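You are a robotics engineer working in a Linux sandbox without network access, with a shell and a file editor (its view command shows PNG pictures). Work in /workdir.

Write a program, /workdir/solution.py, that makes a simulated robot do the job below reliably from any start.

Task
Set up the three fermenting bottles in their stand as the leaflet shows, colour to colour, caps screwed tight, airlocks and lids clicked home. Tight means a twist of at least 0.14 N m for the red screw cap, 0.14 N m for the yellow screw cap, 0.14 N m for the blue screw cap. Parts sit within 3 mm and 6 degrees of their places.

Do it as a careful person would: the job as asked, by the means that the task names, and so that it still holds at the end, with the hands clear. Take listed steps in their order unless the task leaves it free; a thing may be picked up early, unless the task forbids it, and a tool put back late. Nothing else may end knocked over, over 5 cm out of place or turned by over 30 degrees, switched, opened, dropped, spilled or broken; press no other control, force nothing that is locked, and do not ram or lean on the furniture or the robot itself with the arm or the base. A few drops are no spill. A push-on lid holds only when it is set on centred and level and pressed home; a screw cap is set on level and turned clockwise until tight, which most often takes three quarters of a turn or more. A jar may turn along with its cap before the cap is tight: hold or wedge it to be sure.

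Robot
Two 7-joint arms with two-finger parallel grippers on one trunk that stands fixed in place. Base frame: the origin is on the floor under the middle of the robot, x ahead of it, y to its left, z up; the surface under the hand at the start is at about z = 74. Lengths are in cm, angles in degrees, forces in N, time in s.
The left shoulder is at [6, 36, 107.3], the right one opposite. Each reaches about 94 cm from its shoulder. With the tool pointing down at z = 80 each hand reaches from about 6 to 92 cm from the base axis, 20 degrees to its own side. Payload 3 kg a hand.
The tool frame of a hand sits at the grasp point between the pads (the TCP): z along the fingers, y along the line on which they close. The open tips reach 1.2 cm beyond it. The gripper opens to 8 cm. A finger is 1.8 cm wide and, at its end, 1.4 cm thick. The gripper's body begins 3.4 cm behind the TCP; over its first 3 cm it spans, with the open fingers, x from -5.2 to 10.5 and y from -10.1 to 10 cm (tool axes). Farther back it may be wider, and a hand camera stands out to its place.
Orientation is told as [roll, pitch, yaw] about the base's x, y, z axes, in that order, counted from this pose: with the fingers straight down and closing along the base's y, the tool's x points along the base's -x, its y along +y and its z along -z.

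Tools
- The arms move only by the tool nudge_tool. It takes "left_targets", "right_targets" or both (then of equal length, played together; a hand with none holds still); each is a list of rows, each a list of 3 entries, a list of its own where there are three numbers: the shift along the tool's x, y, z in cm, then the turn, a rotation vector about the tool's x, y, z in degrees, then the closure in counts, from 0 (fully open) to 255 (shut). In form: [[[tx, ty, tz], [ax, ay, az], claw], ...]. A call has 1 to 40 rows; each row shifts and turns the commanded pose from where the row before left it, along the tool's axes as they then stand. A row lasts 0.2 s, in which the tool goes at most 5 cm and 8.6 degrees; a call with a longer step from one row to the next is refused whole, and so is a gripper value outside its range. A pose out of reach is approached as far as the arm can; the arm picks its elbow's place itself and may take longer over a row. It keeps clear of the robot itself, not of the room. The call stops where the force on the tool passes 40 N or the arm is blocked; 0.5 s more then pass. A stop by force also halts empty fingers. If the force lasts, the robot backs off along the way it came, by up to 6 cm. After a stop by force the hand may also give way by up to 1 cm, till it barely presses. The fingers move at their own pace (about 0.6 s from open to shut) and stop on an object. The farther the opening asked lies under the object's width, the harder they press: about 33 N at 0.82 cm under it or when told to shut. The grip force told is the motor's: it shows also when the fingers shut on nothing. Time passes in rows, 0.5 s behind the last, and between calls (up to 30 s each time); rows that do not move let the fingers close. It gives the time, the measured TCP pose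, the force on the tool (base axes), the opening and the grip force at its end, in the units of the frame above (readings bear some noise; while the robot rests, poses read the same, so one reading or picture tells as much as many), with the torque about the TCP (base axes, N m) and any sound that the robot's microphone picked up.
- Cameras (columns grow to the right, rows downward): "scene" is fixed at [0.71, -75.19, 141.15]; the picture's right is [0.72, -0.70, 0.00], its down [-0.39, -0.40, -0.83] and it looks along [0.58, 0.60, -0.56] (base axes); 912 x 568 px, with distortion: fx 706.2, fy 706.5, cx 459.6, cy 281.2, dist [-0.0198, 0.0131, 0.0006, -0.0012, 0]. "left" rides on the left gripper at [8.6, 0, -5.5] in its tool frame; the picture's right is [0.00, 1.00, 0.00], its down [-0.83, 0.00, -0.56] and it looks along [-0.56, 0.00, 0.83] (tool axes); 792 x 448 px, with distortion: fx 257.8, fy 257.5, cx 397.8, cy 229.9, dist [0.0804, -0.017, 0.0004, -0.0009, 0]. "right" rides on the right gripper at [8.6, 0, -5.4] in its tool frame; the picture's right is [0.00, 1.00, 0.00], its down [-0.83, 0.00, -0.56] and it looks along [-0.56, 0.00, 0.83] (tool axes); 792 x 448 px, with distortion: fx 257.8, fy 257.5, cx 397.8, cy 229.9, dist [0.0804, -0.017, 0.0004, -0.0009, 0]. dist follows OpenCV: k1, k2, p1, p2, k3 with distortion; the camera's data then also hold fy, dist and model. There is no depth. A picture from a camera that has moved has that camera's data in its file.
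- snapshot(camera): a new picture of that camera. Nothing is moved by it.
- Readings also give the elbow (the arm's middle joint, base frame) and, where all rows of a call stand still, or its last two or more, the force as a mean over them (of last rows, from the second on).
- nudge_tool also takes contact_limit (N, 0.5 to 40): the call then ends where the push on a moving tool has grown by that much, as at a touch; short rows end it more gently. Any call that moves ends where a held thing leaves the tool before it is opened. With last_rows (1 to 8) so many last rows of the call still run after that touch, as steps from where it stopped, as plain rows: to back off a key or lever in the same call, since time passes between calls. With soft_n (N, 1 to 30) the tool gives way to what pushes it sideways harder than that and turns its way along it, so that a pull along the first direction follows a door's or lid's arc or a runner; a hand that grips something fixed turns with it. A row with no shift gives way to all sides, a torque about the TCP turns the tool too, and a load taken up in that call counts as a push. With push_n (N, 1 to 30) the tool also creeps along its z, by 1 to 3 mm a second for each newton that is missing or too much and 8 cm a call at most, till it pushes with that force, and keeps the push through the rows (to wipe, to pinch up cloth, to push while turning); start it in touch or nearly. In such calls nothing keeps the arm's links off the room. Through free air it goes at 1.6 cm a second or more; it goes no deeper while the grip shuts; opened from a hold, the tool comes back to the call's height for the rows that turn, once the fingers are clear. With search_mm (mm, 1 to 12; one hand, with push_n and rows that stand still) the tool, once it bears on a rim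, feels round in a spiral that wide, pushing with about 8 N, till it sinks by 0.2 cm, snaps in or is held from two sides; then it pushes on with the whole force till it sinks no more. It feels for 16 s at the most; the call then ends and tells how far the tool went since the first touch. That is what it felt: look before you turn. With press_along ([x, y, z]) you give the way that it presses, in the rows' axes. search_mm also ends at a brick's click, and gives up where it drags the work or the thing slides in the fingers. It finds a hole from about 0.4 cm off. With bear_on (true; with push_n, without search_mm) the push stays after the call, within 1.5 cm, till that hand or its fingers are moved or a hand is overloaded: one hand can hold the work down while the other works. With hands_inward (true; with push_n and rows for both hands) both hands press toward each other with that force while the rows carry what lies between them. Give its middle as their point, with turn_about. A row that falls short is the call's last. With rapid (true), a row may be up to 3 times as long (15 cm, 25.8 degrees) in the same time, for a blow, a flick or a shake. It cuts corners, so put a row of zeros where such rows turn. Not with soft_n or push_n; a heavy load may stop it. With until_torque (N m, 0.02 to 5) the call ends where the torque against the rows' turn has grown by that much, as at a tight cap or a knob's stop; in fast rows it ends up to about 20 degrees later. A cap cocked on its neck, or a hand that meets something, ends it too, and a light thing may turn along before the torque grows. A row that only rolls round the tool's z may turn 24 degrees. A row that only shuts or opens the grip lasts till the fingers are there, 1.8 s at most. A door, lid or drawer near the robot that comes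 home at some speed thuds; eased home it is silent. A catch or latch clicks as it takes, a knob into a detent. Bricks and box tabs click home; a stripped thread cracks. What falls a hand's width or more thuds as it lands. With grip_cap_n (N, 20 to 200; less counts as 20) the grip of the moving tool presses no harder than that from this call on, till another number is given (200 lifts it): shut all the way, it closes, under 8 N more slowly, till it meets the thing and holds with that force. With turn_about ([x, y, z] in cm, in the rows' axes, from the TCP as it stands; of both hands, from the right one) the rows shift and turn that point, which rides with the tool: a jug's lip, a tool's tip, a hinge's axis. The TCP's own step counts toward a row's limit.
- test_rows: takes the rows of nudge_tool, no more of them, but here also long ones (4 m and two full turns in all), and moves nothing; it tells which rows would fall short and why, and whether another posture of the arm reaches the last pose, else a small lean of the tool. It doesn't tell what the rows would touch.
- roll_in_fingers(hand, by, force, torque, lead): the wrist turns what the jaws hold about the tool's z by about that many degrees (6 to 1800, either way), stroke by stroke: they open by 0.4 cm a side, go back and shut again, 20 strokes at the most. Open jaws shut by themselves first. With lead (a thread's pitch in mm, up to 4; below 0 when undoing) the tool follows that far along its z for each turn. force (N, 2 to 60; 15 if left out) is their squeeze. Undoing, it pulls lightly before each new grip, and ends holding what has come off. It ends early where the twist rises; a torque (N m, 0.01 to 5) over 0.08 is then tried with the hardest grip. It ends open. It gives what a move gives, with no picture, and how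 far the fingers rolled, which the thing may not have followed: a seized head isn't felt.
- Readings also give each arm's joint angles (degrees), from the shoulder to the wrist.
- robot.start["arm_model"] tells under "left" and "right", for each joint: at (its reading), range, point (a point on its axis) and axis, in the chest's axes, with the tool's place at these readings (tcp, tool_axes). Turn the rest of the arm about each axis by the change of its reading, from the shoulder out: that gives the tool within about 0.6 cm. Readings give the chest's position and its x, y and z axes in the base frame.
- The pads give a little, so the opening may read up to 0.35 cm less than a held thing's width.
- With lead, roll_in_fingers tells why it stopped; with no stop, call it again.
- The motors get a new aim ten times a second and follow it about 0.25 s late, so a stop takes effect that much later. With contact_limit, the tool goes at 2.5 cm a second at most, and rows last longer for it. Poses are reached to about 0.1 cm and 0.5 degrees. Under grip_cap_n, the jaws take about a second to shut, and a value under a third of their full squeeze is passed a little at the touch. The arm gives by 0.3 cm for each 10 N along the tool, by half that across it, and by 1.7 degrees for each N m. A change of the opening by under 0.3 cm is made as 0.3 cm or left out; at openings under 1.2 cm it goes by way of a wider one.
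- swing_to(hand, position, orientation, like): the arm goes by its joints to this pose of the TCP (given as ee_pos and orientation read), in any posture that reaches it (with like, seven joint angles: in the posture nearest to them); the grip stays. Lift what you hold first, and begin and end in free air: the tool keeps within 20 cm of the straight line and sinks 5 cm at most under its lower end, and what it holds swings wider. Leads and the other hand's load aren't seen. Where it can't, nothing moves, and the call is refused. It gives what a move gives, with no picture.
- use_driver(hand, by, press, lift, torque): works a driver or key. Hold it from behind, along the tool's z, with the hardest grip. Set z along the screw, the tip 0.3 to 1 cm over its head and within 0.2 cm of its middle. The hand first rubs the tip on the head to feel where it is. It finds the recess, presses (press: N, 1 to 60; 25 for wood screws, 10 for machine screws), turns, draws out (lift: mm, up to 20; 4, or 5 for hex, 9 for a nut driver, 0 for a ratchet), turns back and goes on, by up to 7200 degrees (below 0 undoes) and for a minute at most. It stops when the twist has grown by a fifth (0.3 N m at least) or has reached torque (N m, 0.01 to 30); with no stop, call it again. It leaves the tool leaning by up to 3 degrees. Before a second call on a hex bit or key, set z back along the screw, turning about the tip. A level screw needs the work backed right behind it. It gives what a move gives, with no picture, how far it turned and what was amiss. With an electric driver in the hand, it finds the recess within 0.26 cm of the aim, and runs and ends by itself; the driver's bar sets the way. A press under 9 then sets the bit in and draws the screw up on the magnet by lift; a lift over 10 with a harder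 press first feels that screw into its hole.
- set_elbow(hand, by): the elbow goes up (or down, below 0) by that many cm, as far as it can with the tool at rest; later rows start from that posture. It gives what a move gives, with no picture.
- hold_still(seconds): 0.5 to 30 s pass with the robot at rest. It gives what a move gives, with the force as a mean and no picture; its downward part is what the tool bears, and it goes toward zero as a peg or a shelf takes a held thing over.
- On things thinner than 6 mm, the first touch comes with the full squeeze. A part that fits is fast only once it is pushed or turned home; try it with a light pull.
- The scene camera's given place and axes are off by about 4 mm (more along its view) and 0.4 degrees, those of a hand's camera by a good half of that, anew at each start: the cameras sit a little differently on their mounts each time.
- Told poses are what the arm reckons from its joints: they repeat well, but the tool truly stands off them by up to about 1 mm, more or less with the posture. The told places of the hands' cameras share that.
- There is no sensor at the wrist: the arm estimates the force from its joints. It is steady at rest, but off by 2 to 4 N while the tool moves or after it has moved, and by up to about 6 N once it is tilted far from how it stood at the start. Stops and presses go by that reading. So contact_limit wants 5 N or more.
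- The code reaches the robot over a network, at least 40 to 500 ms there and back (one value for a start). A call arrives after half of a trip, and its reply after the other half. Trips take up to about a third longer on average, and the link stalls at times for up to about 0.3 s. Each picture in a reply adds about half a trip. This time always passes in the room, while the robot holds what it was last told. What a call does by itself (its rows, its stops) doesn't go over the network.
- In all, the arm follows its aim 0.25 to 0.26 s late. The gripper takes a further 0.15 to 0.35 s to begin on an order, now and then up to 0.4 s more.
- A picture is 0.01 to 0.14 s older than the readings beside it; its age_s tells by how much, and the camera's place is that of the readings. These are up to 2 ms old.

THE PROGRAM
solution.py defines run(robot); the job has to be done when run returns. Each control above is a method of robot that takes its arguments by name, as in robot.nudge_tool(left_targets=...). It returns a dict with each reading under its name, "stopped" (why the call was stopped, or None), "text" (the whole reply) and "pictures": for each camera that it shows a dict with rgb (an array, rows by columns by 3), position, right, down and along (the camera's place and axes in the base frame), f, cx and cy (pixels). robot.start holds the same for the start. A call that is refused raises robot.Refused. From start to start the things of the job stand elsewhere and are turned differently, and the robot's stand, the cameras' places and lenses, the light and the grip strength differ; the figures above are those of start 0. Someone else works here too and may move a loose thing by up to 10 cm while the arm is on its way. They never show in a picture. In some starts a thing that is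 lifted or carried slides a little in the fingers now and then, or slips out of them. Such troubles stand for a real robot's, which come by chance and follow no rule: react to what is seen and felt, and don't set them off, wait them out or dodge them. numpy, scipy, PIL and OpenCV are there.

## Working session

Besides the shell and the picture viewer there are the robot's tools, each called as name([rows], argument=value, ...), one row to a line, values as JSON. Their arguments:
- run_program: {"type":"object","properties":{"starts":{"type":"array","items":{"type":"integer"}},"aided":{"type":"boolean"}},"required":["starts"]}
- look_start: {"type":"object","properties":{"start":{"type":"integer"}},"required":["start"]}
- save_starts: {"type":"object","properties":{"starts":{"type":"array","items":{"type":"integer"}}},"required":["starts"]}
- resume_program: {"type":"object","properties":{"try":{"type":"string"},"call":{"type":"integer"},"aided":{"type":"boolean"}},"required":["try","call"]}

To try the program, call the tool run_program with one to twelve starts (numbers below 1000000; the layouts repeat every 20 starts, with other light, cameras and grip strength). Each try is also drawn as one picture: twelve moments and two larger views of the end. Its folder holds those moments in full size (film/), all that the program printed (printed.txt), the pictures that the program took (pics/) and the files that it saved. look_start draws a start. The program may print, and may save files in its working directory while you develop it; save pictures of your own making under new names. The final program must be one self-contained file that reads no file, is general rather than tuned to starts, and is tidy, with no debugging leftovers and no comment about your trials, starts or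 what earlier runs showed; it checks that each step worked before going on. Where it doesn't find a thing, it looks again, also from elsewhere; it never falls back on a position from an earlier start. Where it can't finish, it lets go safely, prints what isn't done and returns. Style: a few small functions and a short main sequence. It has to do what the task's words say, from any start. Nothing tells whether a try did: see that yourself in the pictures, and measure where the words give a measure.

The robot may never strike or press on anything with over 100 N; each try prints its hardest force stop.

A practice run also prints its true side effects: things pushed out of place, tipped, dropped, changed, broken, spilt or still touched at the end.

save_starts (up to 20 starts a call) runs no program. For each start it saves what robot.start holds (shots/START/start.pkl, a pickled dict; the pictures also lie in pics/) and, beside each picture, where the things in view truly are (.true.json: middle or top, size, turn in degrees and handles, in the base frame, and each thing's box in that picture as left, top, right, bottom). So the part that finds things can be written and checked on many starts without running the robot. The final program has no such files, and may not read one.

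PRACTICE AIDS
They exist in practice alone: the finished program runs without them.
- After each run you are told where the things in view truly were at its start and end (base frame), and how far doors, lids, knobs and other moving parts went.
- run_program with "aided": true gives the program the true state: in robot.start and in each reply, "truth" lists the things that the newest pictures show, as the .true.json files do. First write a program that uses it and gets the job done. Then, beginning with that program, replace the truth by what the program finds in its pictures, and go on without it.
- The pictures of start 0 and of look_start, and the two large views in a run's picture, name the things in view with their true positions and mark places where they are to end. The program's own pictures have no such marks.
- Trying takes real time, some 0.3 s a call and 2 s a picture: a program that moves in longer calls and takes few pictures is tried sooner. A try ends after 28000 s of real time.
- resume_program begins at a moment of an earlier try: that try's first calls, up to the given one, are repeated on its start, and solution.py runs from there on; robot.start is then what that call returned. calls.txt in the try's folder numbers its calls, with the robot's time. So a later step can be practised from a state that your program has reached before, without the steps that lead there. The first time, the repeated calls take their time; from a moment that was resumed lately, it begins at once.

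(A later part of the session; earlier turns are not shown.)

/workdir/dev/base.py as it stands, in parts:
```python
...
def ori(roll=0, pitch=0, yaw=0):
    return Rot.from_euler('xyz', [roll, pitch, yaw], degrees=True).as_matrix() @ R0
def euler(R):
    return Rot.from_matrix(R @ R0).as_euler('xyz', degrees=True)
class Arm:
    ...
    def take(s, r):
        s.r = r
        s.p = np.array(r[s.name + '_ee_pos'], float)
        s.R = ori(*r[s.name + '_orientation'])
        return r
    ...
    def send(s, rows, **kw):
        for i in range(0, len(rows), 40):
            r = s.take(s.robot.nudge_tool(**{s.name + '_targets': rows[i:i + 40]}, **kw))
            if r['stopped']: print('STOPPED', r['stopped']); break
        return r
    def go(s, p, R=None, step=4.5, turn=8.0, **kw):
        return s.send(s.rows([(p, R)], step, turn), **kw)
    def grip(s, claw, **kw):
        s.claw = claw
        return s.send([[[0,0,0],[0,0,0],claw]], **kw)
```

View /tmp/a.png

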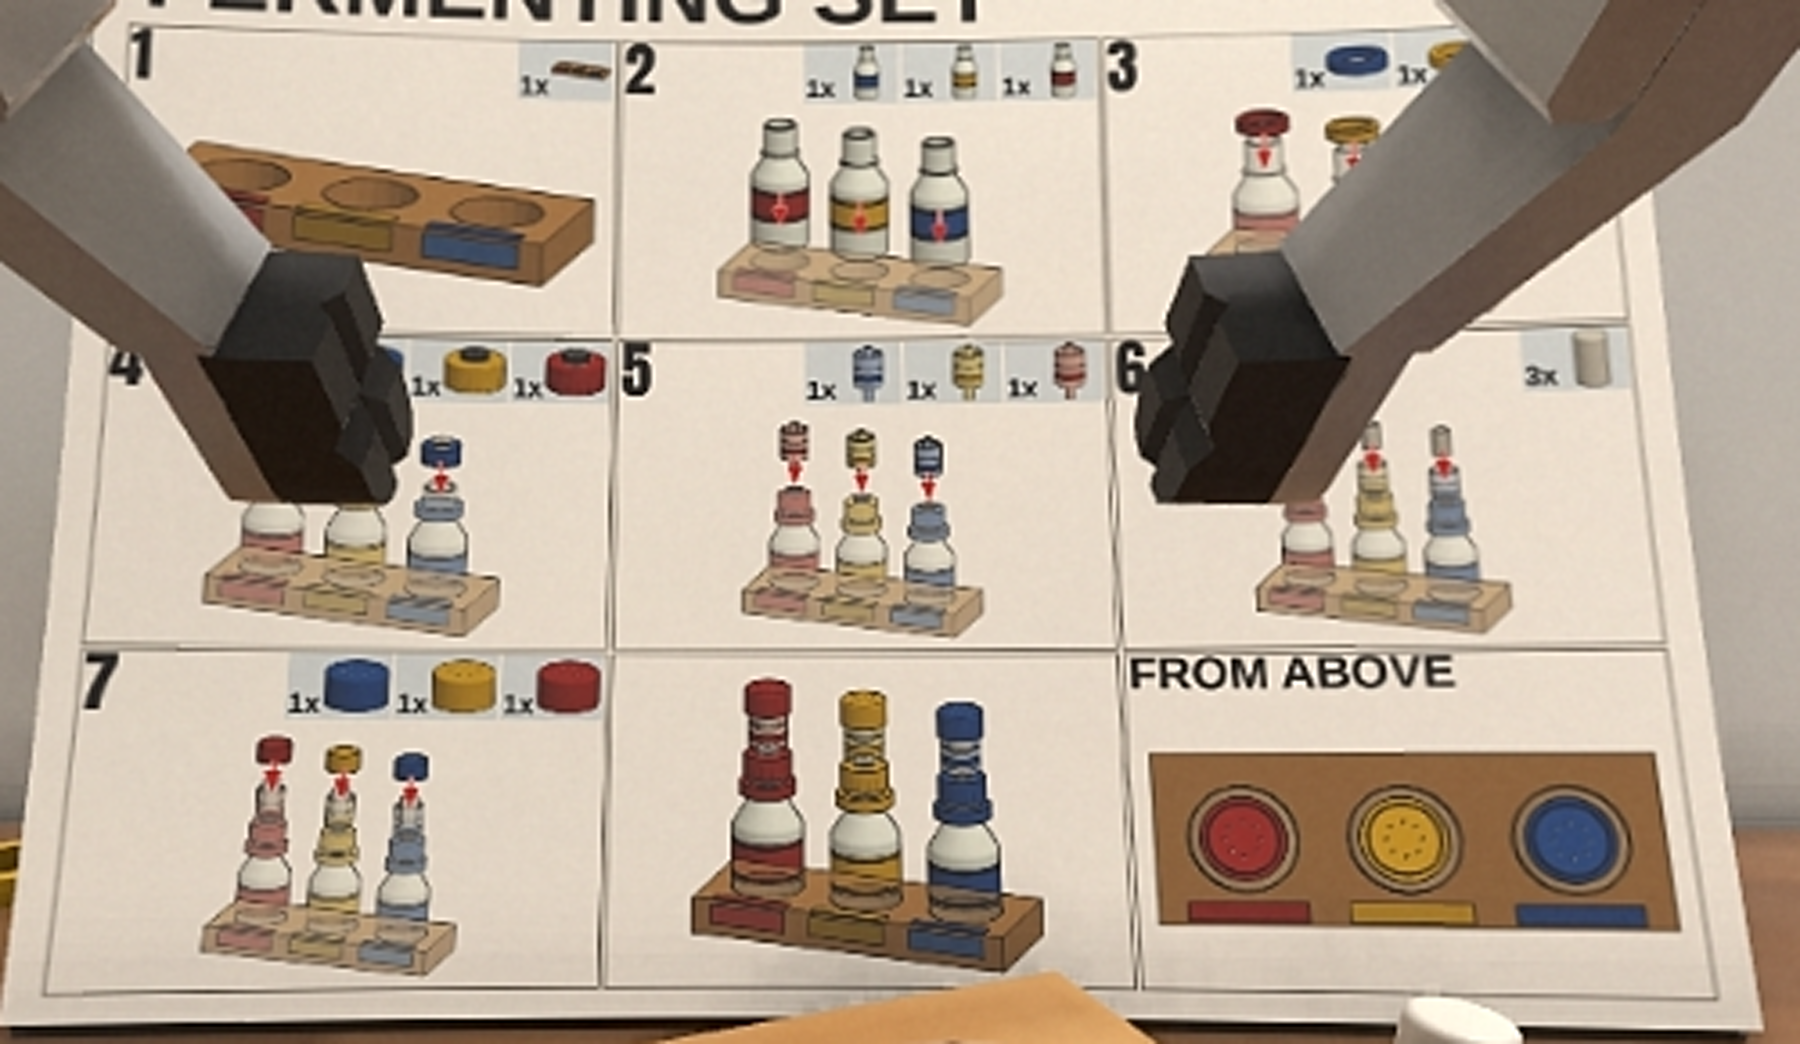

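```bash
cd /workdir; cat > dev/e2.py <<'EOF'
def settle(A, p, R):
    A.go(p, R); A.go(p, R)
def run(robot):
    R = Arm(robot, 'right'); L = Arm(robot, 'left')
    def shot(A, p, Q, tag):
        settle(A, p, Q); r = robot.snapshot(camera=A.name); print(tag, A.p, euler(A.R).round(1))
    # airlock
    R.go([57.4,-32.2,95], ori())
    shot(R, [64,-32.2,80], ori(0,0,0), 'airlock top')
    shot(R, [57.4,-32.2,81], ori(0,0,80), 'airlock side')
    shot(R, [57.4,-32.2,80], ori(0,-35,-10), 'airlock mouth')
    R.go([57.4,-32.2,86], ori())
    shot(R, [50.5,-43.3,80], ori(0,0,0), 'lid')
    shot(R, [50.5,-43.3,80], ori(0,-35,0), 'lid side')
    R.go([50.5,-43.3,90], ori())
    shot(R, [70,-38,83], ori(0,0,0), 'rack')
    R.go([55,-20,90], ori())
    shot(R, [48,-5,80], ori(0,0,0), 'cap')
    shot(R, [48,-5,80], ori(0,-35,0), 'cap side')
    R.go([55,-10,90], ori())
    shot(R, [68,0,86], ori(0,0,20), 'stand')
    R.go([55,-30,100], ori())
    L.go([62.5,34.3,95], ori())
    shot(L, [62.5,34.3,80], ori(0,0,0), 'ring')
    shot(L, [62.5,34.3,80], ori(0,-35,0), 'ring')
    L.go([62.5,34.3,95], ori())
    shot(L, [71.7,24.7,89], ori(0,0,0), 'bottle')
    shot(L, [69,24.7,88], ori(0,-40,0), 'bottle side')
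    shot(L, [66,24.7,83], ori(0,-40,0), 'bottle side')
    L.go([60,24.7,95], ori())
    shot(L, [76,24.7,95], ori(0,0,0), 'bottle top')
EOF
cat dev/base.py dev/e2.py > solution.py
```

```text
(no output)
```

run_program(starts=[0], aided=true)

```text
start 0: the program ran to its end; ended at 78 s after 54 calls; force stops 0; side effects: none; picture: runs/004_start0/film.png
truly, at the start (base frame, cm): bottle stand middle [66.2, 0.9, 75.5], turned -70.0 degrees; red brew bottle middle [44.9, 14.0, 80.3], turned 51.0 degrees; red neck ring middle [47.0, 23.5, 74.5], turned 170.0 degrees; airlock bell middle [72.8, -16.5, 75.5], turned -71.0 degrees; yellow brew bottle middle [71.7, 24.7, 80.3], turned -84.0 degrees; yellow neck ring middle [87.0, 22.8, 74.5], turned 130.0 degrees; airlock bell middle [53.2, -8.2, 75.5], turned 114.0 degrees; blue brew bottle middle [80.4, 36.4, 80.3], turned 73.0 degrees; blue neck ring middle [62.5, 34.3, 74.5], turned -2.0 degrees; airlock bell middle [76.1, -55.4, 75.5], turned -166.0 degrees; red screw cap middle [57.9, 22.5, 75.1], turned -71.0 degrees; red airlock middle [60.1, -54.8, 75.5], turned -18.0 degrees; red vented lid middle [50.5, -43.3, 75.0], turned 80.0 degrees; yellow screw cap middle [48.0, -2.6, 75.1], turned -46.0 degrees; yellow airlock middle [57.4, -32.2, 75.5], turned -10.0 degrees; yellow vented lid middle [80.2, -37.4, 75.0], turned -150.0 degrees
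truly, at the end (base frame, cm): bottle stand middle [66.2, 0.9, 75.5], turned -70.0 degrees; red brew bottle middle [44.9, 14.0, 80.3], turned 51.0 degrees; red neck ring middle [47.0, 23.5, 74.5], turned 170.0 degrees; airlock bell middle [72.8, -16.5, 75.5], turned -71.0 degrees; yellow brew bottle middle [71.7, 24.7, 80.3], turned -84.0 degrees; yellow neck ring middle [87.0, 22.8, 74.5], turned 130.0 degrees; airlock bell middle [53.2, -8.2, 75.5], turned 114.0 degrees; blue brew bottle middle [80.4, 36.4, 80.3], turned 73.0 degrees; blue neck ring middle [62.5, 34.3, 74.5], turned -2.0 degrees; airlock bell middle [76.1, -55.4, 75.5], turned -166.0 degrees; red screw cap middle [57.9, 22.5, 75.1], turned -71.0 degrees; red airlock middle [60.1, -54.8, 75.5], turned -18.0 degrees; red vented lid middle [50.5, -43.3, 75.0], turned 80.0 degrees; yellow screw cap middle [48.0, -2.6, 75.1], turned -46.0 degrees; yellow airlock middle [57.4, -32.2, 75.5], turned -10.0 degrees; yellow vented lid middle [80.2, -37.4, 75.0], turned -150.0 degrees
airlock top [ 64.04 -32.11  79.99] [-0.3 -0.3  0. ]
airlock side [ 57.43 -32.2   81.01] [ 0.3  0.2 79.9]
airlock mouth [ 57.42 -32.28  79.95] [  0.3 -35.  -10.2]
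lid [ 50.49 -43.42  79.95] [0.1 0.3 0.3]
lid side [ 50.51 -43.29  80.04] [  0.4 -35.   -0.3]
rack [ 70.05 -38.04  82.96] [-0.2 -0.1  0.2]
cap [47.97 -4.99 80.  ] [0.4 0.1 0.1]
cap side [47.92 -4.86 79.98] [  0.2 -34.9   0.1]
stand [6.802e+01 2.000e-02 8.602e+01] [ 0.   0.  20.2]
ring [62.53 34.23 80.05] [ 0.  -0.2  0. ]
ring [62.51 34.32 79.98] [  0.2 -34.9   0.3]
bottle [71.77 24.71 89.01] [-0.1 -0.1 -0. ]
bottle side [68.9  24.64 88.04] [  0.  -40.4  -0.2]
bottle side [66.06 24.68 82.96] [  0.5 -39.9  -0.5]
bottle top [76.   24.68 94.9 ] [ 0.3 -0.1 -0.2]
```

```bash
cd /workdir/runs/004_start0; ls pics/*.png | tr '\n' ' '; python3 -c "
import cv2,numpy as np,glob
fs=[f for f in sorted(glob.glob('pics/*.png')) if '000_' not in f]
ims=[cv2.rotate(cv2.imread(f),cv2.ROTATE_180) for f in fs]
ims.append(ims[0]*0)
cv2.imwrite('/tmp/a.png',np.vstack([np.hstack(ims[i:i+2]) for i in range(0,8,2)]))
cv2.imwrite('/tmp/b.png',np.vstack([np.hstack(ims[i:i+2]) for i in range(8,16,2)]))
"
```

```text
pics/000_left.png pics/000_right.png pics/000_scene.png pics/004_right.png pics/008_right.png pics/012_right.png pics/017_right.png pics/021_right.png pics/026_right.png pics/031_right.png pics/034_right.png pics/040_right.png pics/046_left.png pics/049_left.png pics/054_left.png pics/058_left.png pics/062_left.png pics/067_left.png 
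```

View /tmp/a.png

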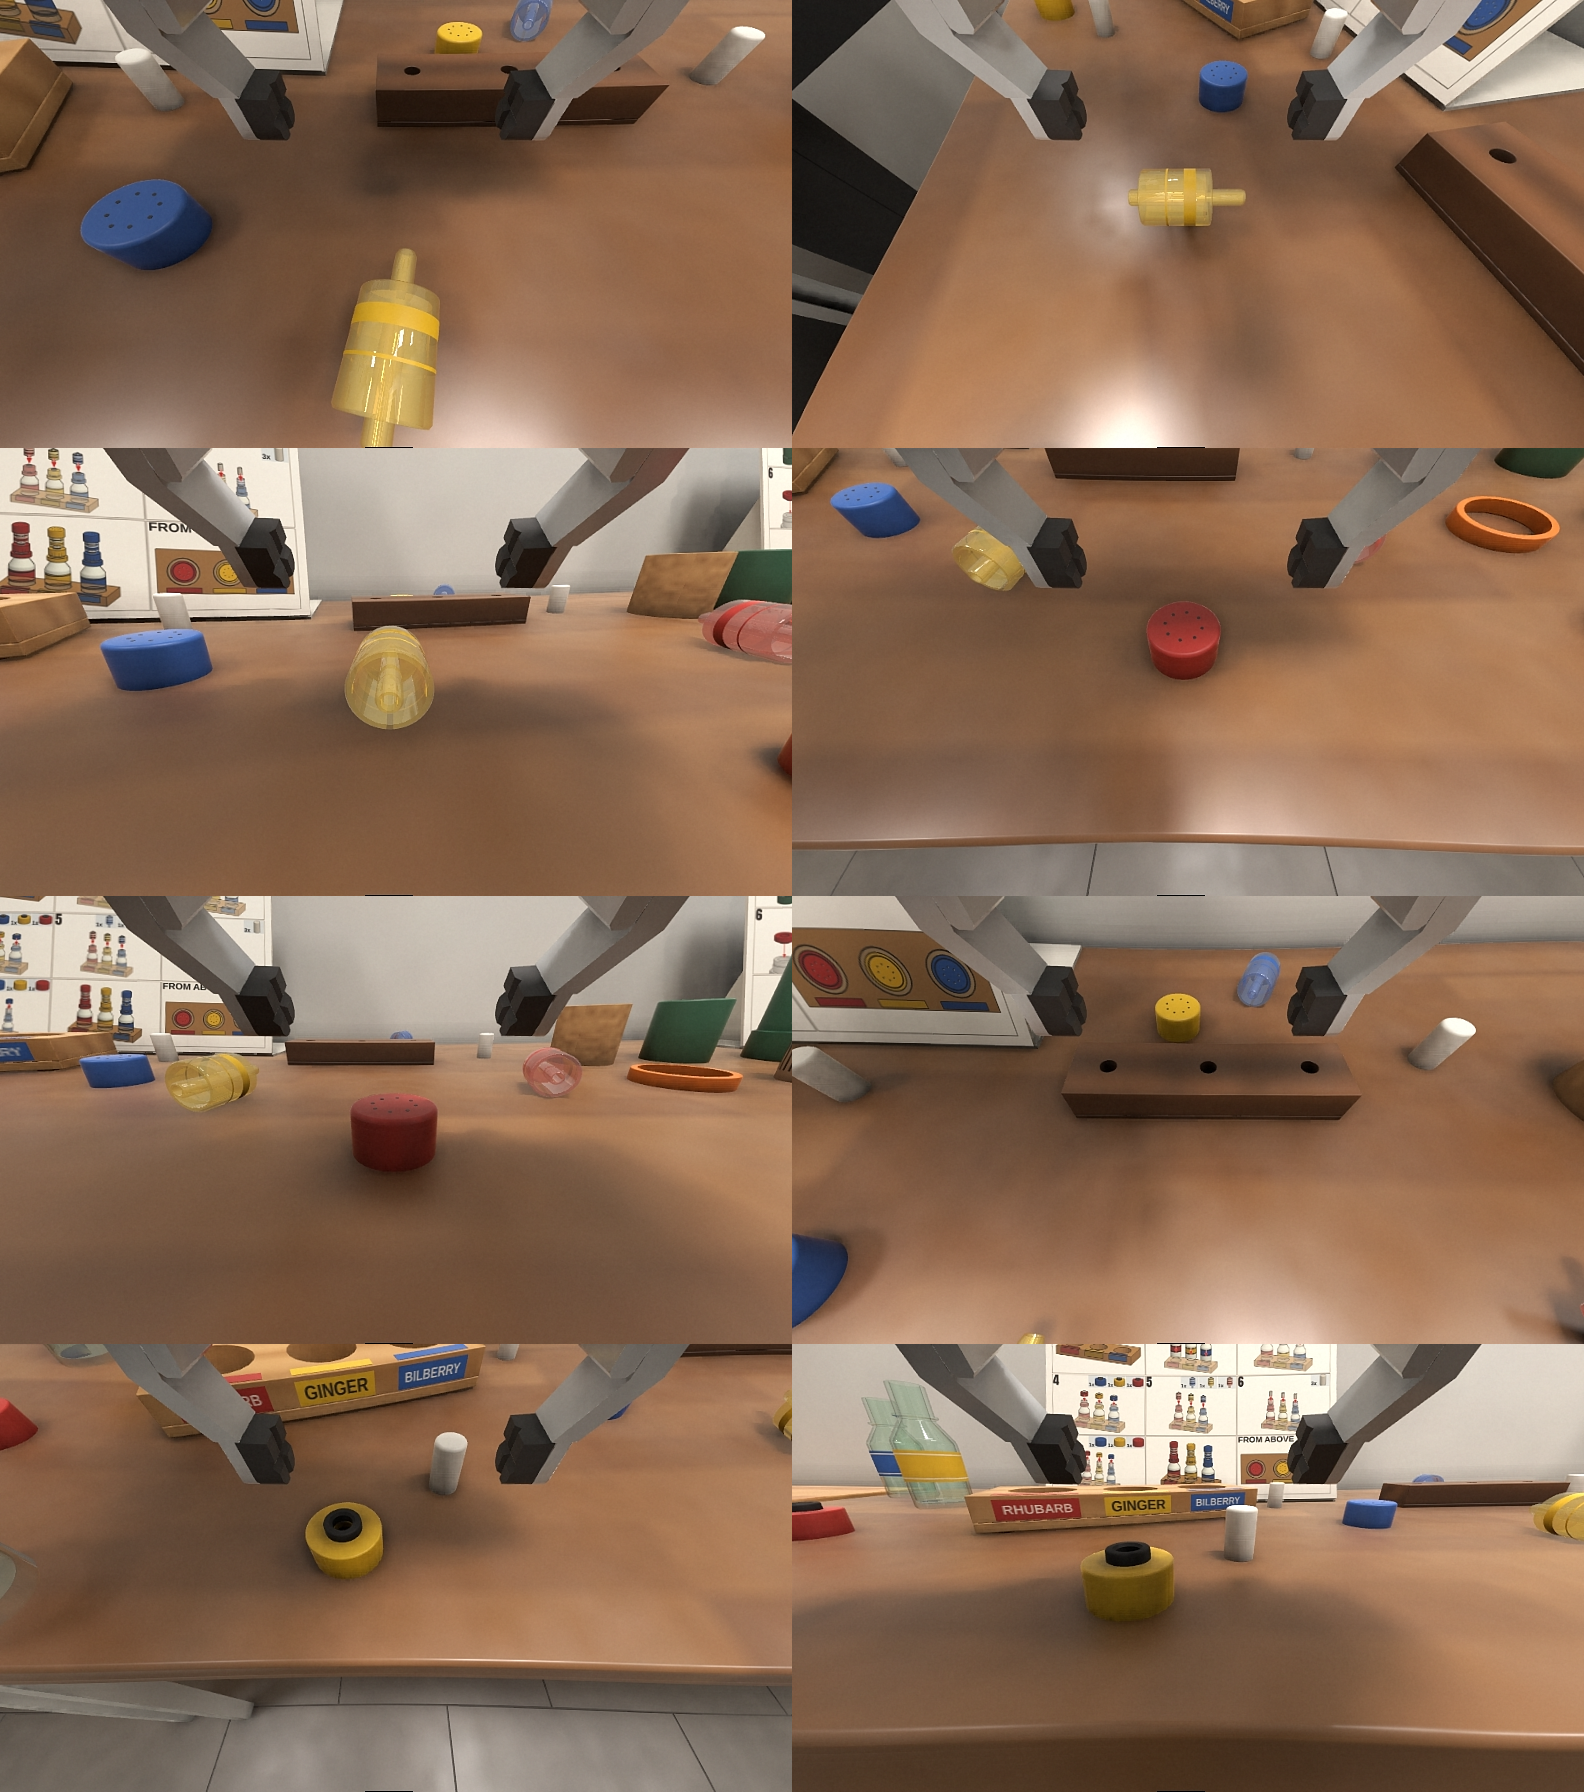

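View /tmp/b.png

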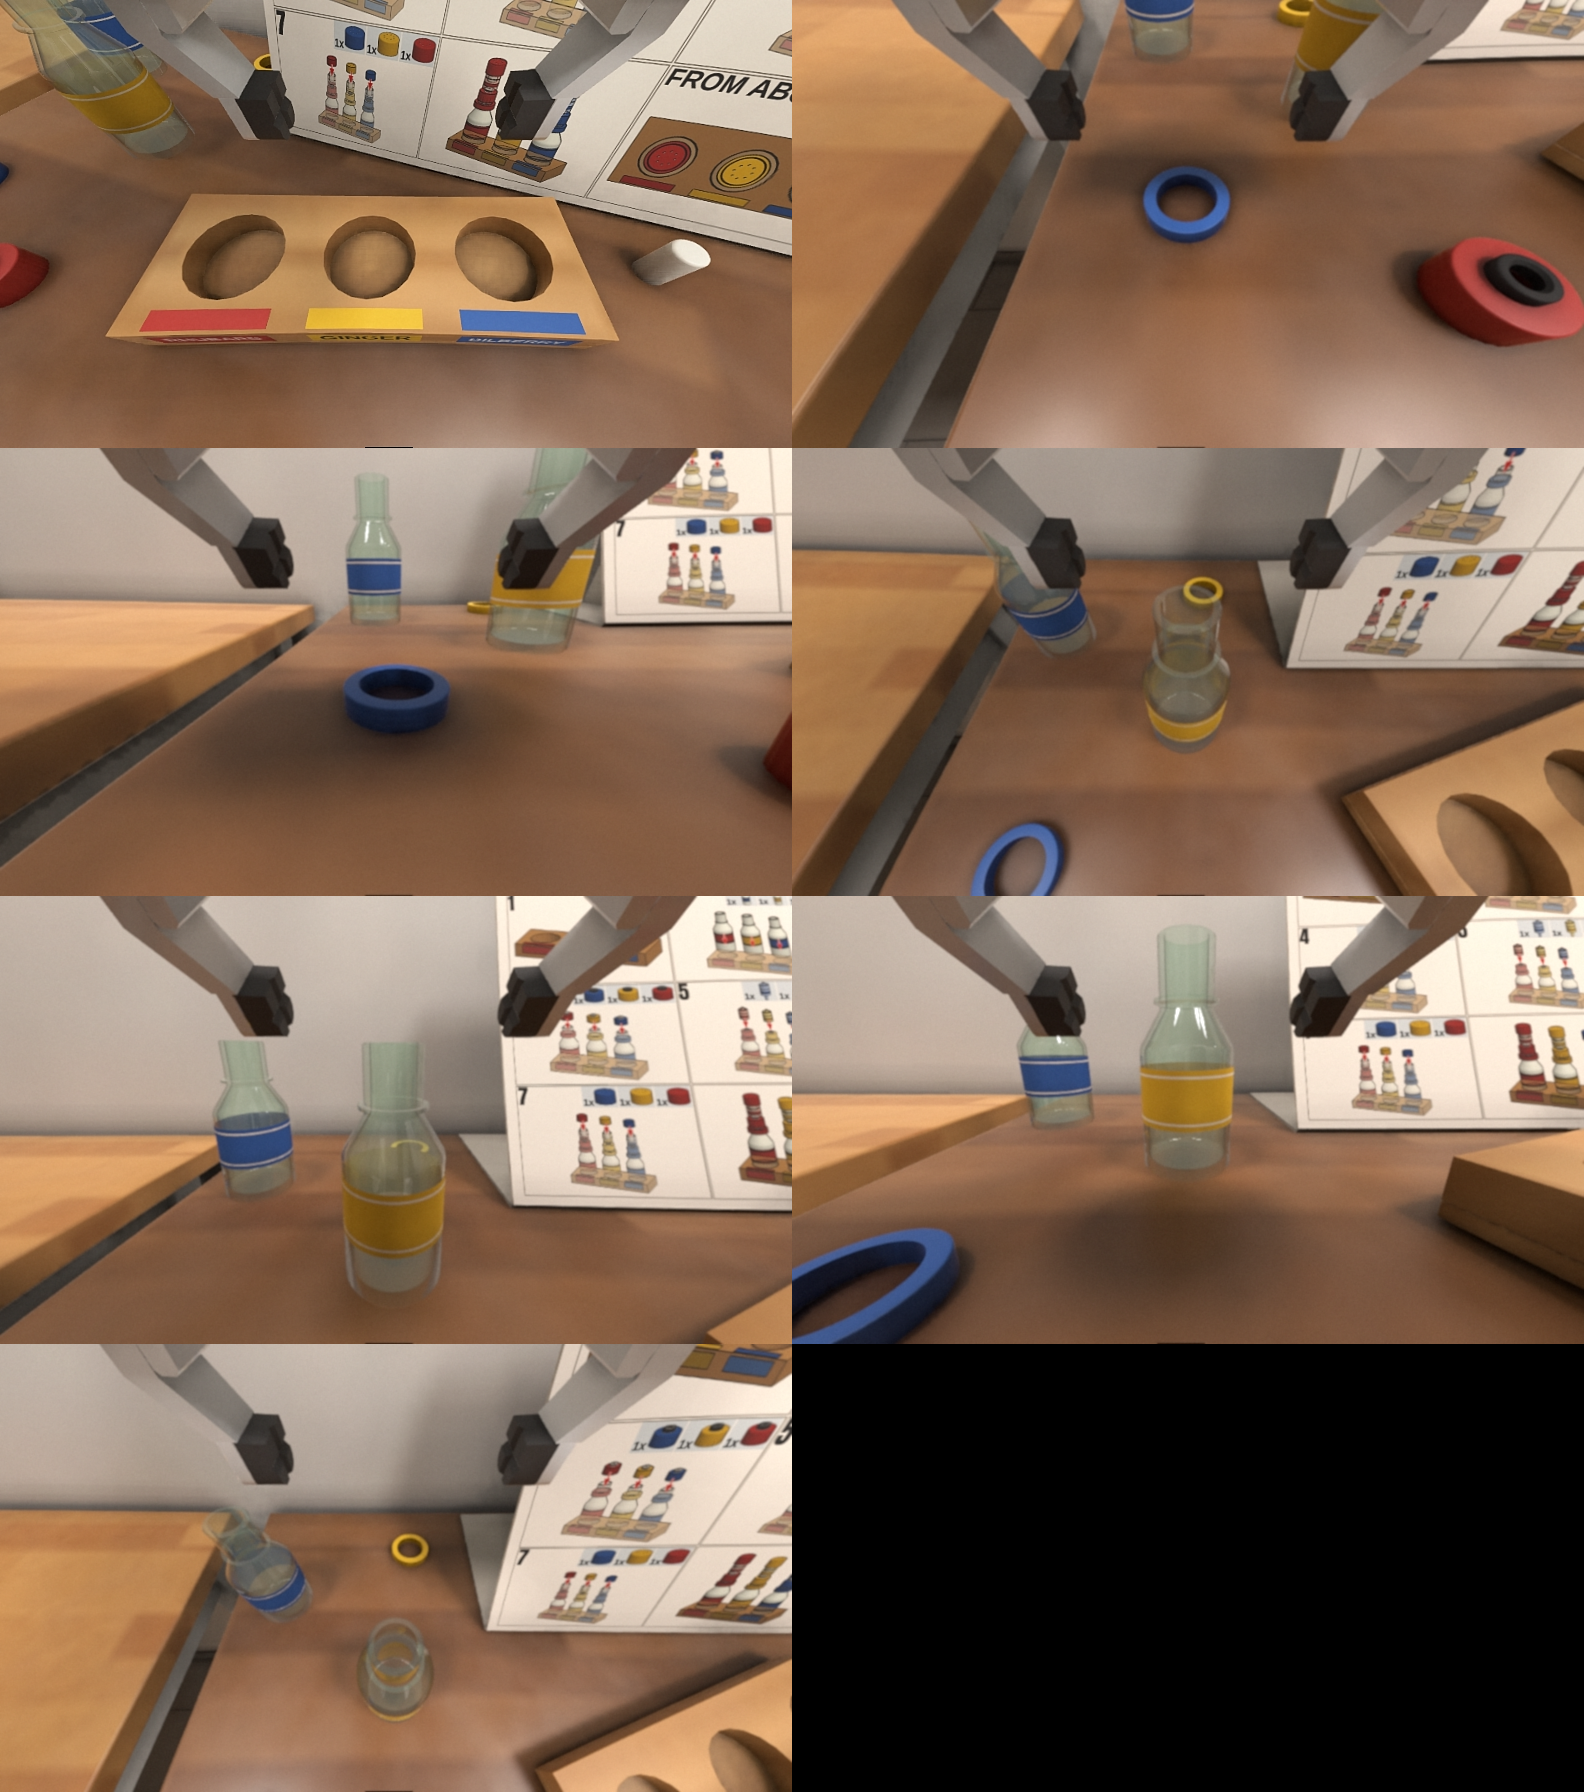

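```bash
cd /workdir; cat > dev/util.py <<'EOF'
import numpy as np, cv2, json, glob
def load(f):
    d = json.load(open(f[:-4] + '.json')); d = {k: (np.array(v) if isinstance(v, list) else v) for k, v in d.items()}
    d['rgb'] = cv2.imread(f)[:, :, ::-1].copy(); return d
def proj(d, P):
    P = np.asarray(P, float) - d['position']
    x, y, z = P @ d['right'], P @ d['down'], P @ d['along']
    x, y = x / z, y / z; k1, k2, p1, p2, k3 = d['dist']; r2 = x * x + y * y
    k = 1 + k1 * r2 + k2 * r2 ** 2 + k3 * r2 ** 3
    return np.stack([d['f'] * (x * k + 2 * p1 * x * y + p2 * (r2 + 2 * x * x)) + d['cx'], d['fy'] * (y * k + p1 * (r2 + 2 * y * y) + 2 * p2 * x * y) + d['cy']], -1)
def rect(d, o, u, v, ur, vr, s=60, grid=1.0):
    a = np.arange(ur[0], ur[1], 1 / s); b = np.arange(vr[1], vr[0], -1 / s)
    P = np.array(o, float) + a[None, :, None] * np.array(u, float) + b[:, None, None] * np.array(v, float)
    uv = proj(d, P).astype(np.float32)
    im = cv2.remap(d['rgb'][:, :, ::-1], uv[..., 0], uv[..., 1], cv2.INTER_CUBIC)
    if grid:
        ov = im.copy()
        for g in np.arange(np.ceil(ur[0]), ur[1], grid):
            x = int((g - ur[0]) * s); cv2.line(ov, (x, 0), (x, im.shape[0]), (255, 255, 255), 1); cv2.putText(im, f'{g:g}', (x + 2, 12), 0, 0.45, (255, 255, 255), 1)
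        for g in np.arange(np.ceil(vr[0]), vr[1], grid):
            y = int((vr[1] - g) * s); cv2.line(ov, (0, y), (im.shape[1], y), (255, 255, 255), 1); cv2.putText(im, f'{g:g}', (2, y - 2), 0, 0.45, (255, 255, 255), 1)
        im = cv2.addWeighted(im, 0.7, ov, 0.3, 0)
    return im
def tile(ims, n):
    h = max(i.shape[0] for i in ims); w = max(i.shape[1] for i in ims)
    ims = [cv2.copyMakeBorder(i, 0, h - i.shape[0], 0, w - i.shape[1], 0) for i in ims]
    while len(ims) % n: ims.append(ims[0] * 0)
    return np.vstack([np.hstack(ims[i:i + n]) for i in range(0, len(ims), n)])
EOF
cat > /tmp/t.py <<'EOF'
import sys; sys.path.insert(0,'/workdir/dev')
from util import *
D='/workdir/runs/004_start0/pics/'
a=np.radians(-10); u=np.array([np.cos(a),np.sin(a),0])
d=load(D+'008_right.png'); w=np.array([57.4,-32.2,75.5])-d['position']; v=np.cross(w,u); v/=np.linalg.norm(v)
i1=rect(d,[57.4,-32.2,75.5],u,v,(-4,4),(-2.5,2.5),100)
d=load(D+'040_right.png'); a=np.radians(-70); u=np.array([np.cos(a),np.sin(a),0]); v=np.array([-u[1],u[0],0])
i2=rect(d,[66.2,0.9,77],u,v,(-13.3,13.3),(-5,5),60)
d=load(D+'034_right.png'); i3=rect(d,[48,-2.6,74],[0,-1,0],[0,0,1],(-2.5,5.5),(-1.5,3.5),100)
d=load(D+'062_left.png'); i4=rect(d,[71.7,24.7,74],[0,-1,0],[0,0,1],(-4,4),(-1,14),60)
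d=load(D+'058_left.png'); i5=rect(d,[71.7,24.7,74],[0,-1,0],[0,0,1],(-4,4),(-1,14),60)
d=load(D+'046_left.png'); i6=rect(d,[62.5,34.3,75],[0,-1,0],[1,0,0],(-3,3),(-3,3),70)
d=load(D+'031_right.png'); i7=rect(d,[48,-2.6,76.3],[0,-1,0],[1,0,0],(-3,3),(-3,3),70)
cv2.imwrite('/tmp/a.png',np.vstack([np.hstack([i1,i3])[:,:1596],i2[:,:1596]]))
cv2.imwrite('/tmp/b.png',tile([i4,i5,np.vstack([i6,i7])],3))
EOF
python3 /tmp/t.py
```

```text
(no output)
```

View /tmp/a.png

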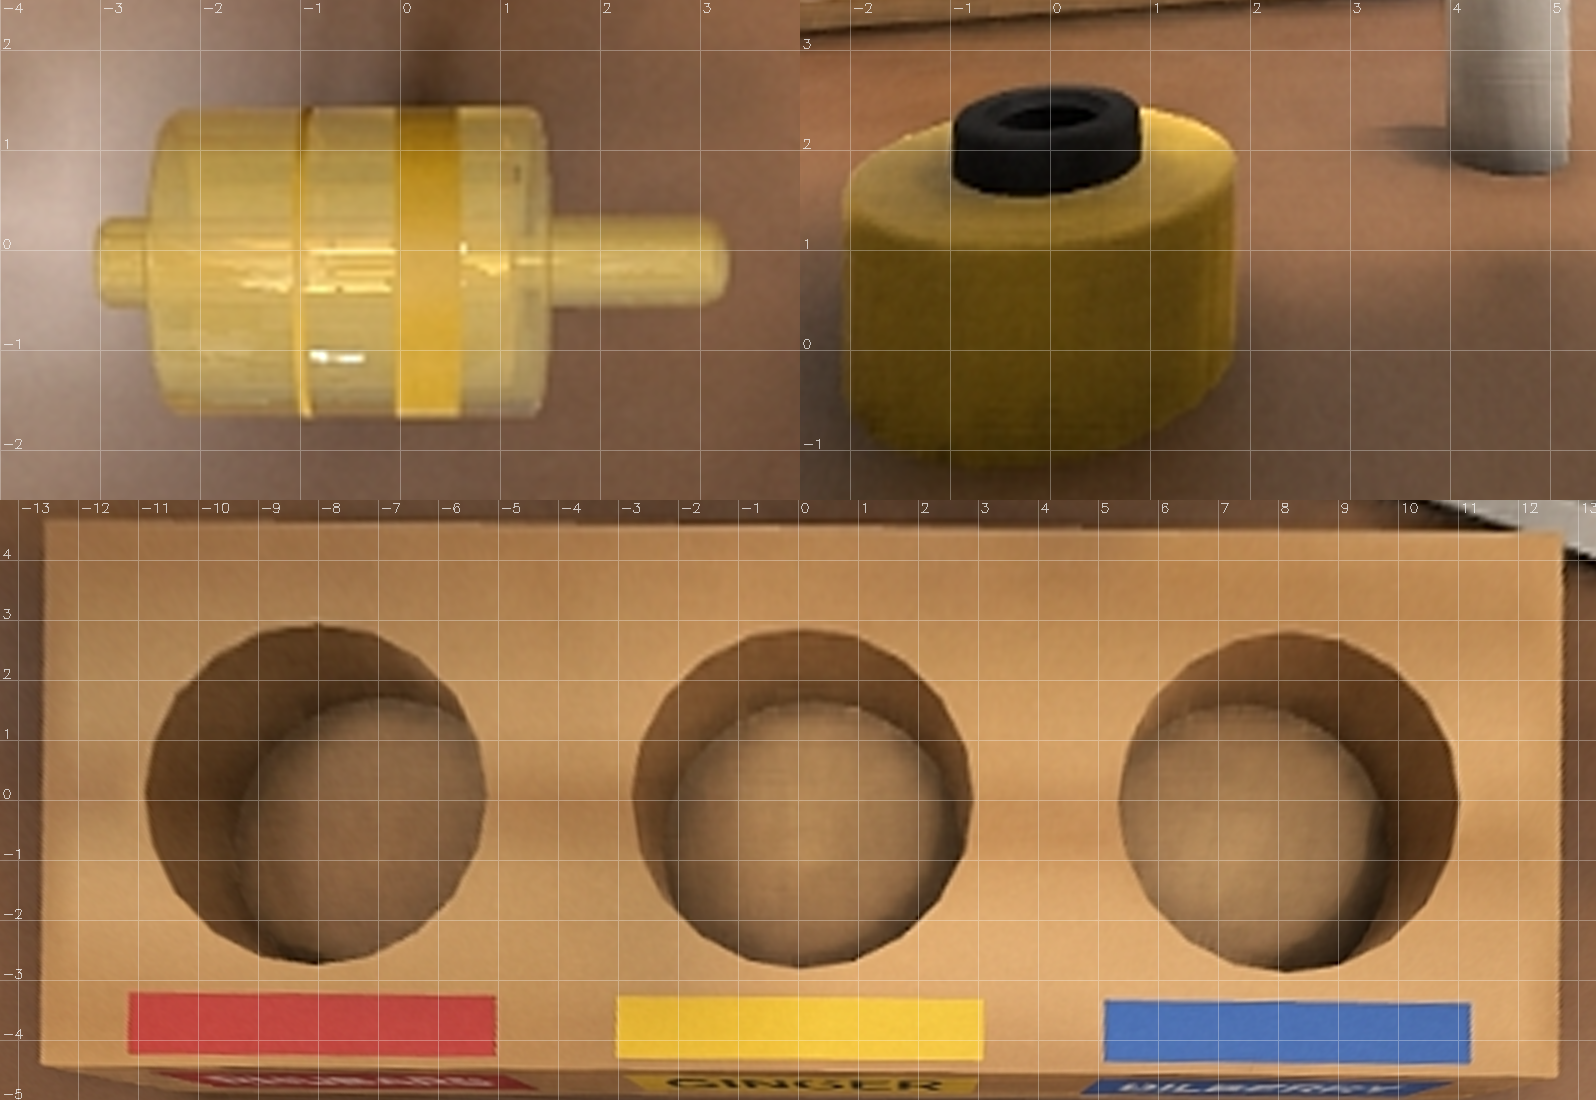

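View /tmp/b.png

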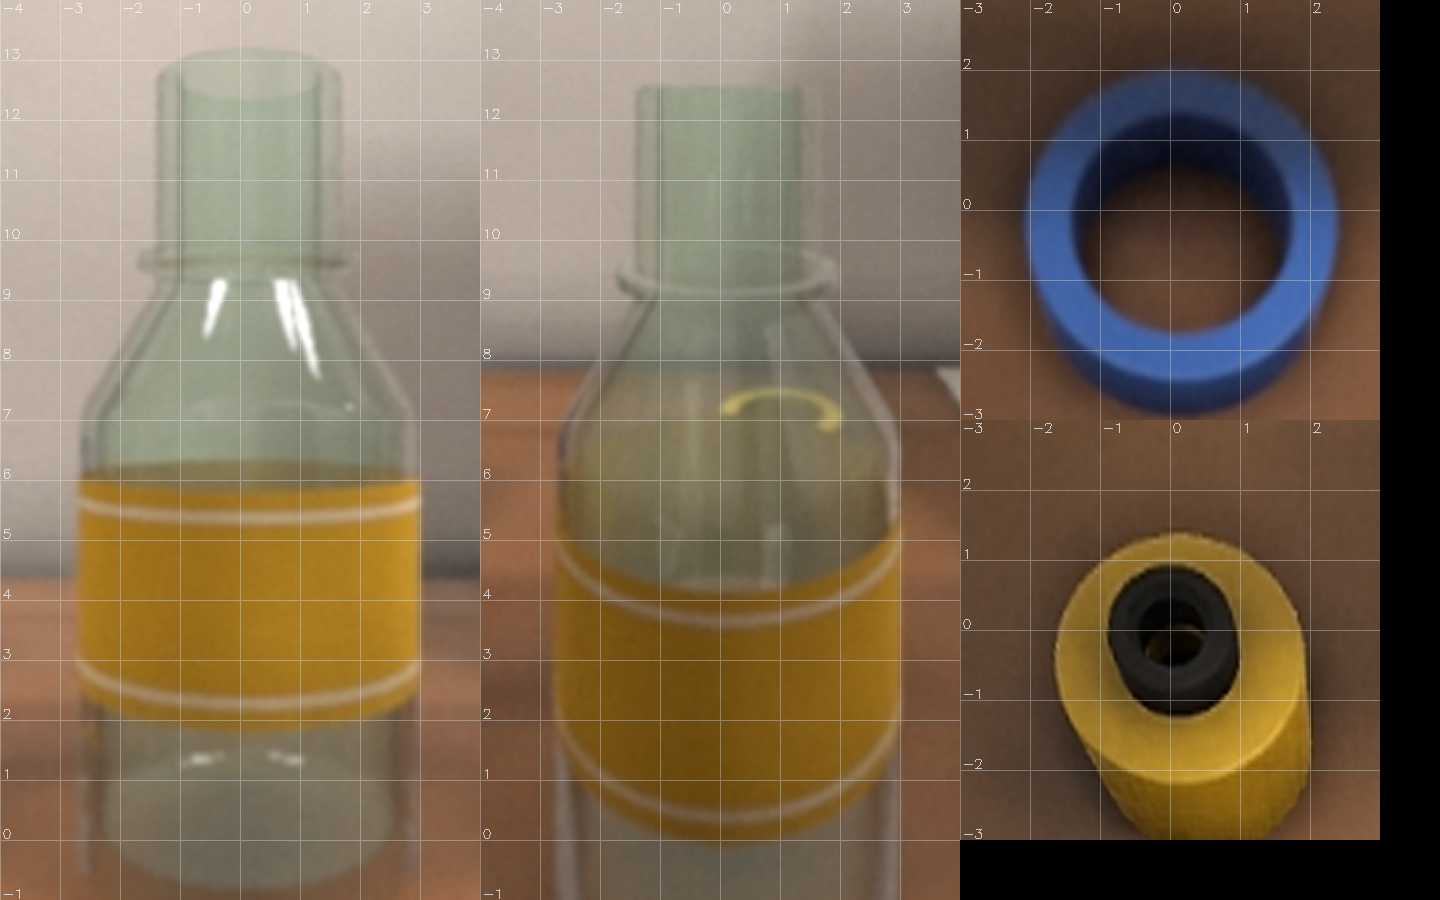

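```bash
cd /workdir; cat > dev/e3.py <<'EOF'
np.set_printoptions(precision=2, suppress=True)
def run(robot):
    R = Arm(robot, 'right'); L = Arm(robot, 'left')
    def show(tag, A):
        r = A.r; n = A.name
        print(tag, r['time_s'], A.p, euler(A.R), r[n+'_wrist_force'], r[n+'_ft_torque'], r[n+'_opening'], r[n+'_gripper_force'], r['stopped'], {k:v for k,v in r.items() if not k.startswith(('left','right','chest')) and k not in ('text','truth','pictures','time_s','stopped')})
    R.go([55,-35,102], ori())
    L.go([44.9,14,92], ori()); show('go', L)
    z=[0,0,0]
    for i in range(2): L.send([[z,z,0]]); show('zero', L)
    L.take(robot.hold_still(seconds=2)); show('hold', L)
    for d in [.02,.02,.02,.02,.05,.05,.05,.1,.1,-.05,-.05,-.05,-.1,-.1,-.3]:
        L.send([[[0,d,0],z,0]]); show(f'y{d}', L)
    for d in [.1,.1,.2,.2,-.2,-.2,-.2]:
        L.send([[z,[0,d,0],0]]); show(f'ry{d}', L)
    for i in range(4): L.go([44.9,14,85.3], ori()); show('go', L)
    L.grip(255); show('grip', L)
    L.go([44.9,14,92], ori()); show('lift', L)
    robot.snapshot(camera='left')
    print(robot.test_rows(left_targets=[[[0,0,0],[0,0,-170],255],[[-70,0,0],[0,0,0],255]]))
EOF
cat dev/base.py dev/e3.py > solution.py
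```

```text
(no output)
```

run_program(starts=[0])

```text
start 0: the program ran to its end; ended at 41 s after 35 calls; force stops 0; side effects: ferment red bottle is still touched; picture: runs/005_start0/film.png
truly, at the start (base frame, cm): bottle stand middle [66.2, 0.9, 75.5], turned -70.0 degrees; red brew bottle middle [44.9, 14.0, 80.3], turned 51.0 degrees; red neck ring middle [47.0, 23.5, 74.5], turned 170.0 degrees; airlock bell middle [72.8, -16.5, 75.5], turned -71.0 degrees; yellow brew bottle middle [71.7, 24.7, 80.3], turned -84.0 degrees; yellow neck ring middle [87.0, 22.8, 74.5], turned 130.0 degrees; airlock bell middle [53.2, -8.2, 75.5], turned 114.0 degrees; blue brew bottle middle [80.4, 36.4, 80.3], turned 73.0 degrees; blue neck ring middle [62.5, 34.3, 74.5], turned -2.0 degrees; airlock bell middle [76.1, -55.4, 75.5], turned -166.0 degrees; red screw cap middle [57.9, 22.5, 75.1], turned -71.0 degrees; red airlock middle [60.1, -54.8, 75.5], turned -18.0 degrees; red vented lid middle [50.5, -43.3, 75.0], turned 80.0 degrees; yellow screw cap middle [48.0, -2.6, 75.1], turned -46.0 degrees; yellow airlock middle [57.4, -32.2, 75.5], turned -10.0 degrees; yellow vented lid middle [80.2, -37.4, 75.0], turned -150.0 degrees
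truly, at the end (base frame, cm): bottle stand middle [66.2, 0.9, 75.5], turned -70.0 degrees; red brew bottle middle [44.8, 14.0, 86.9], turned 51.0 degrees; red neck ring middle [47.0, 23.5, 74.5], turned 170.0 degrees; airlock bell middle [72.8, -16.5, 75.5], turned -71.0 degrees; yellow brew bottle middle [71.7, 24.7, 80.3], turned -84.0 degrees; yellow neck ring middle [87.0, 22.8, 74.5], turned 130.0 degrees; airlock bell middle [53.2, -8.2, 75.5], turned 114.0 degrees; blue brew bottle middle [80.4, 36.4, 80.3], turned 73.0 degrees; blue neck ring middle [62.5, 34.3, 74.5], turned -2.0 degrees; airlock bell middle [76.1, -55.4, 75.5], turned -166.0 degrees; red screw cap middle [57.9, 22.5, 75.1], turned -71.0 degrees; red airlock middle [60.1, -54.8, 75.5], turned -18.0 degrees; red vented lid middle [50.5, -43.3, 75.0], turned 80.0 degrees; yellow screw cap middle [48.0, -2.6, 75.1], turned -46.0 degrees; yellow airlock middle [57.4, -32.2, 75.5], turned -10.0 degrees; yellow vented lid middle [80.2, -37.4, 75.0], turned -150.0 degrees
 1.6, 0.7] [0.0, -0.01, -0.22] 8.01 0.0 None {}
y0.1 17.4 [44.84 14.33 92.  ] [0. 0. 0.] [-1.5, 1.4, 0.4] [0.0, -0.22, -0.01] 8.01 0.1 None {}
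y0.1 18.5 [44.92 14.4  92.  ] [0. 0. 0.] [-0.4, 1.8, 0.1] [-0.17, -0.21, -0.17] 8.01 0.0 None {}
y-0.05 19.6 [44.91 14.4  92.  ] [0. 0. 0.] [-0.4, 1.9, 0.1] [-0.18, -0.21, -0.17] 8.01 0.0 None {}
y-0.05 20.6 [44.82 14.32 92.  ] [0. 0. 0.] [0.4, 2.9, 0.0] [-0.28, -0.02, -0.12] 8.01 0.0 None {}
y-0.05 21.7 [44.82 14.32 92.  ] [0. 0. 0.] [0.5, 2.9, 0.0] [-0.27, -0.01, -0.12] 8.01 0.1 None {}
y-0.1 22.9 [44.84 14.18 91.99] [0. 0. 0.] [2.0, 3.0, 1.9] [-0.28, 0.17, -0.14] 8.01 0.1 None {}
y-0.1 23.9 [44.82 14.04 92.01] [0. 0. 0.] [1.1, 2.3, 1.0] [-0.3, 0.09, -0.1] 8.01 0.0 None {}
y-0.3 25.1 [44.85 13.76 92.01] [0. 0. 0.] [0.0, 0.0, 0.5] [0.09, -0.1, -0.04] 8.01 0.3 None {}
ry0.1 26.1 [44.85 13.77 92.  ] [0. 0. 0.] [0.0, 0.0, 0.3] [0.1, -0.1, -0.05] 8.01 0.2 None {}
ry0.1 27.3 [44.85 13.77 92.  ] [0. 0. 0.] [-0.1, 0.0, 0.4] [0.1, -0.11, -0.04] 8.01 0.1 None {}
ry0.2 28.3 [44.85 13.77 92.  ] [0. 0. 0.] [0.0, 0.0, 0.4] [0.1, -0.1, -0.04] 8.01 0.0 None {}
ry0.2 29.4 [44.87 13.77 92.  ] [0.  0.7 0. ] [0.8, 1.4, -0.6] [-0.09, -0.01, -0.09] 8.01 0.0 None {}
ry-0.2 30.4 [44.86 13.77 92.01] [0.  0.7 0. ] [0.6, 1.3, -0.5] [-0.08, -0.03, -0.08] 8.01 0.2 None {}
ry-0.2 31.5 [44.88 13.76 92.  ] [0.  0.2 0. ] [2.9, 2.4, 0.5] [-0.2, 0.36, -0.03] 8.01 0.0 None {}
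ry-0.2 32.6 [44.88 13.77 92.  ] [0.  0.3 0. ] [3.0, 2.4, 0.6] [-0.2, 0.37, -0.03] 8.01 0.0 None {}
go 33.9 [44.86 14.   85.33] [ 0.1 -0.4  0. ] [-0.3, -0.3, 1.0] [0.16, 0.02, -0.07] 8.01 0.1 None {}
go 35.0 [44.96 14.06 85.32] [0.  0.2 0. ] [1.2, 0.5, 2.8] [0.07, 0.18, -0.03] 8.01 0.0 None {}
go 36.1 [44.9  14.   85.24] [0.  0.2 0. ] [0.3, -0.1, 3.0] [-0.13, 0.01, -0.02] 8.01 0.1 None {}
go 37.1 [44.89 13.99 85.34] [-0.3 -0.1  0. ] [1.8, 0.4, 3.4] [-0.03, 0.18, -0.1] 8.01 0.0 None {}
grip 38.8 [44.9  13.99 85.33] [ 0.  -0.4  0. ] [1.7, 0.1, 3.3] [0.18, 0.11, -0.05] 2.97 33.0 None {}
lift 40.1 [44.85 13.98 91.91] [-0.1  0.3 -0.1] [0.6, 2.7, -0.9] [-0.18, -0.08, -0.18] 2.97 33.1 None {}
{'stopped': None, 'text': 'left hand would fall short: row 1, 2 (row 1: joint 2, 7 at its end (1 is at the shoulder); short by 0.2 cm and 29.0 degrees; another posture of the arm reaches the last pose)', 'left hand would fall short': 'row 1, 2 (row 1: joint 2, 7 at its end (1 is at the shoulder); short by 0.2 cm and 29.0 degrees; another posture of the arm reaches the last pose)', 'pictures': {}}
```

```bash
cd /workdir; head -14 runs/005_start0/printed.txt | cut -c1-110
```

```text
go 3.5 [44.8  13.97 92.03] [0.1 0.  0. ] [0.5, 0.3, 1.8] [0.04, 0.1, -0.06] 8.01 0.0 None {}
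zero 4.6 [44.81 14.02 92.06] [0. 0. 0.] [0.7, 0.3, 1.3] [0.02, 0.09, -0.07] 8.01 0.1 None {}
zero 5.8 [44.81 14.02 92.06] [0. 0. 0.] [0.8, 0.4, 1.4] [0.01, 0.09, -0.06] 8.01 0.1 None {}
hold 8.7 [44.81 14.02 92.06] [0. 0. 0.] [0.7, 0.3, 1.3] [0.02, 0.08, -0.07] 8.01 0.1 None {}
y0.02 9.7 [44.81 14.02 92.06] [0. 0. 0.] [0.8, 0.2, 1.4] [0.02, 0.08, -0.07] 8.01 0.0 None {}
y0.02 10.8 [44.81 14.02 92.06] [0. 0. 0.] [0.7, 0.3, 1.3] [0.01, 0.08, -0.07] 8.01 0.0 None {}
y0.02 11.9 [44.81 14.02 92.06] [0. 0. 0.] [0.7, 0.3, 1.4] [0.02, 0.08, -0.06] 8.01 0.0 None {}
y0.02 13.0 [44.86 14.04 92.01] [0. 0. 0.] [0.0, 0.0, 0.8] [0.04, -0.01, 0.03] 8.01 0.0 None {}
y0.05 14.1 [44.93 14.11 92.01] [0. 0. 0.] [-0.7, 0.3, 0.7] [0.03, -0.07, -0.07] 8.01 0.1 None {}
y0.05 15.2 [44.86 14.17 91.99] [0. 0. 0.] [-0.1, 1.6, 0.6] [0.0, -0.01, -0.22] 8.01 0.0 None {}
y0.05 16.3 [44.86 14.17 92.  ] [0. 0. 0.] [-0.2, 1.6, 0.7] [0.0, -0.01, -0.22] 8.01 0.0 None {}
y0.1 17.4 [44.84 14.33 92.  ] [0. 0. 0.] [-1.5, 1.4, 0.4] [0.0, -0.22, -0.01] 8.01 0.1 None {}
y0.1 18.5 [44.92 14.4  92.  ] [0. 0. 0.] [-0.4, 1.8, 0.1] [-0.17, -0.21, -0.17] 8.01 0.0 None {}
y-0.05 19.6 [44.91 14.4  92.  ] [0. 0. 0.] [-0.4, 1.9, 0.1] [-0.18, -0.21, -0.17] 8.01 0.0 None {}
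```

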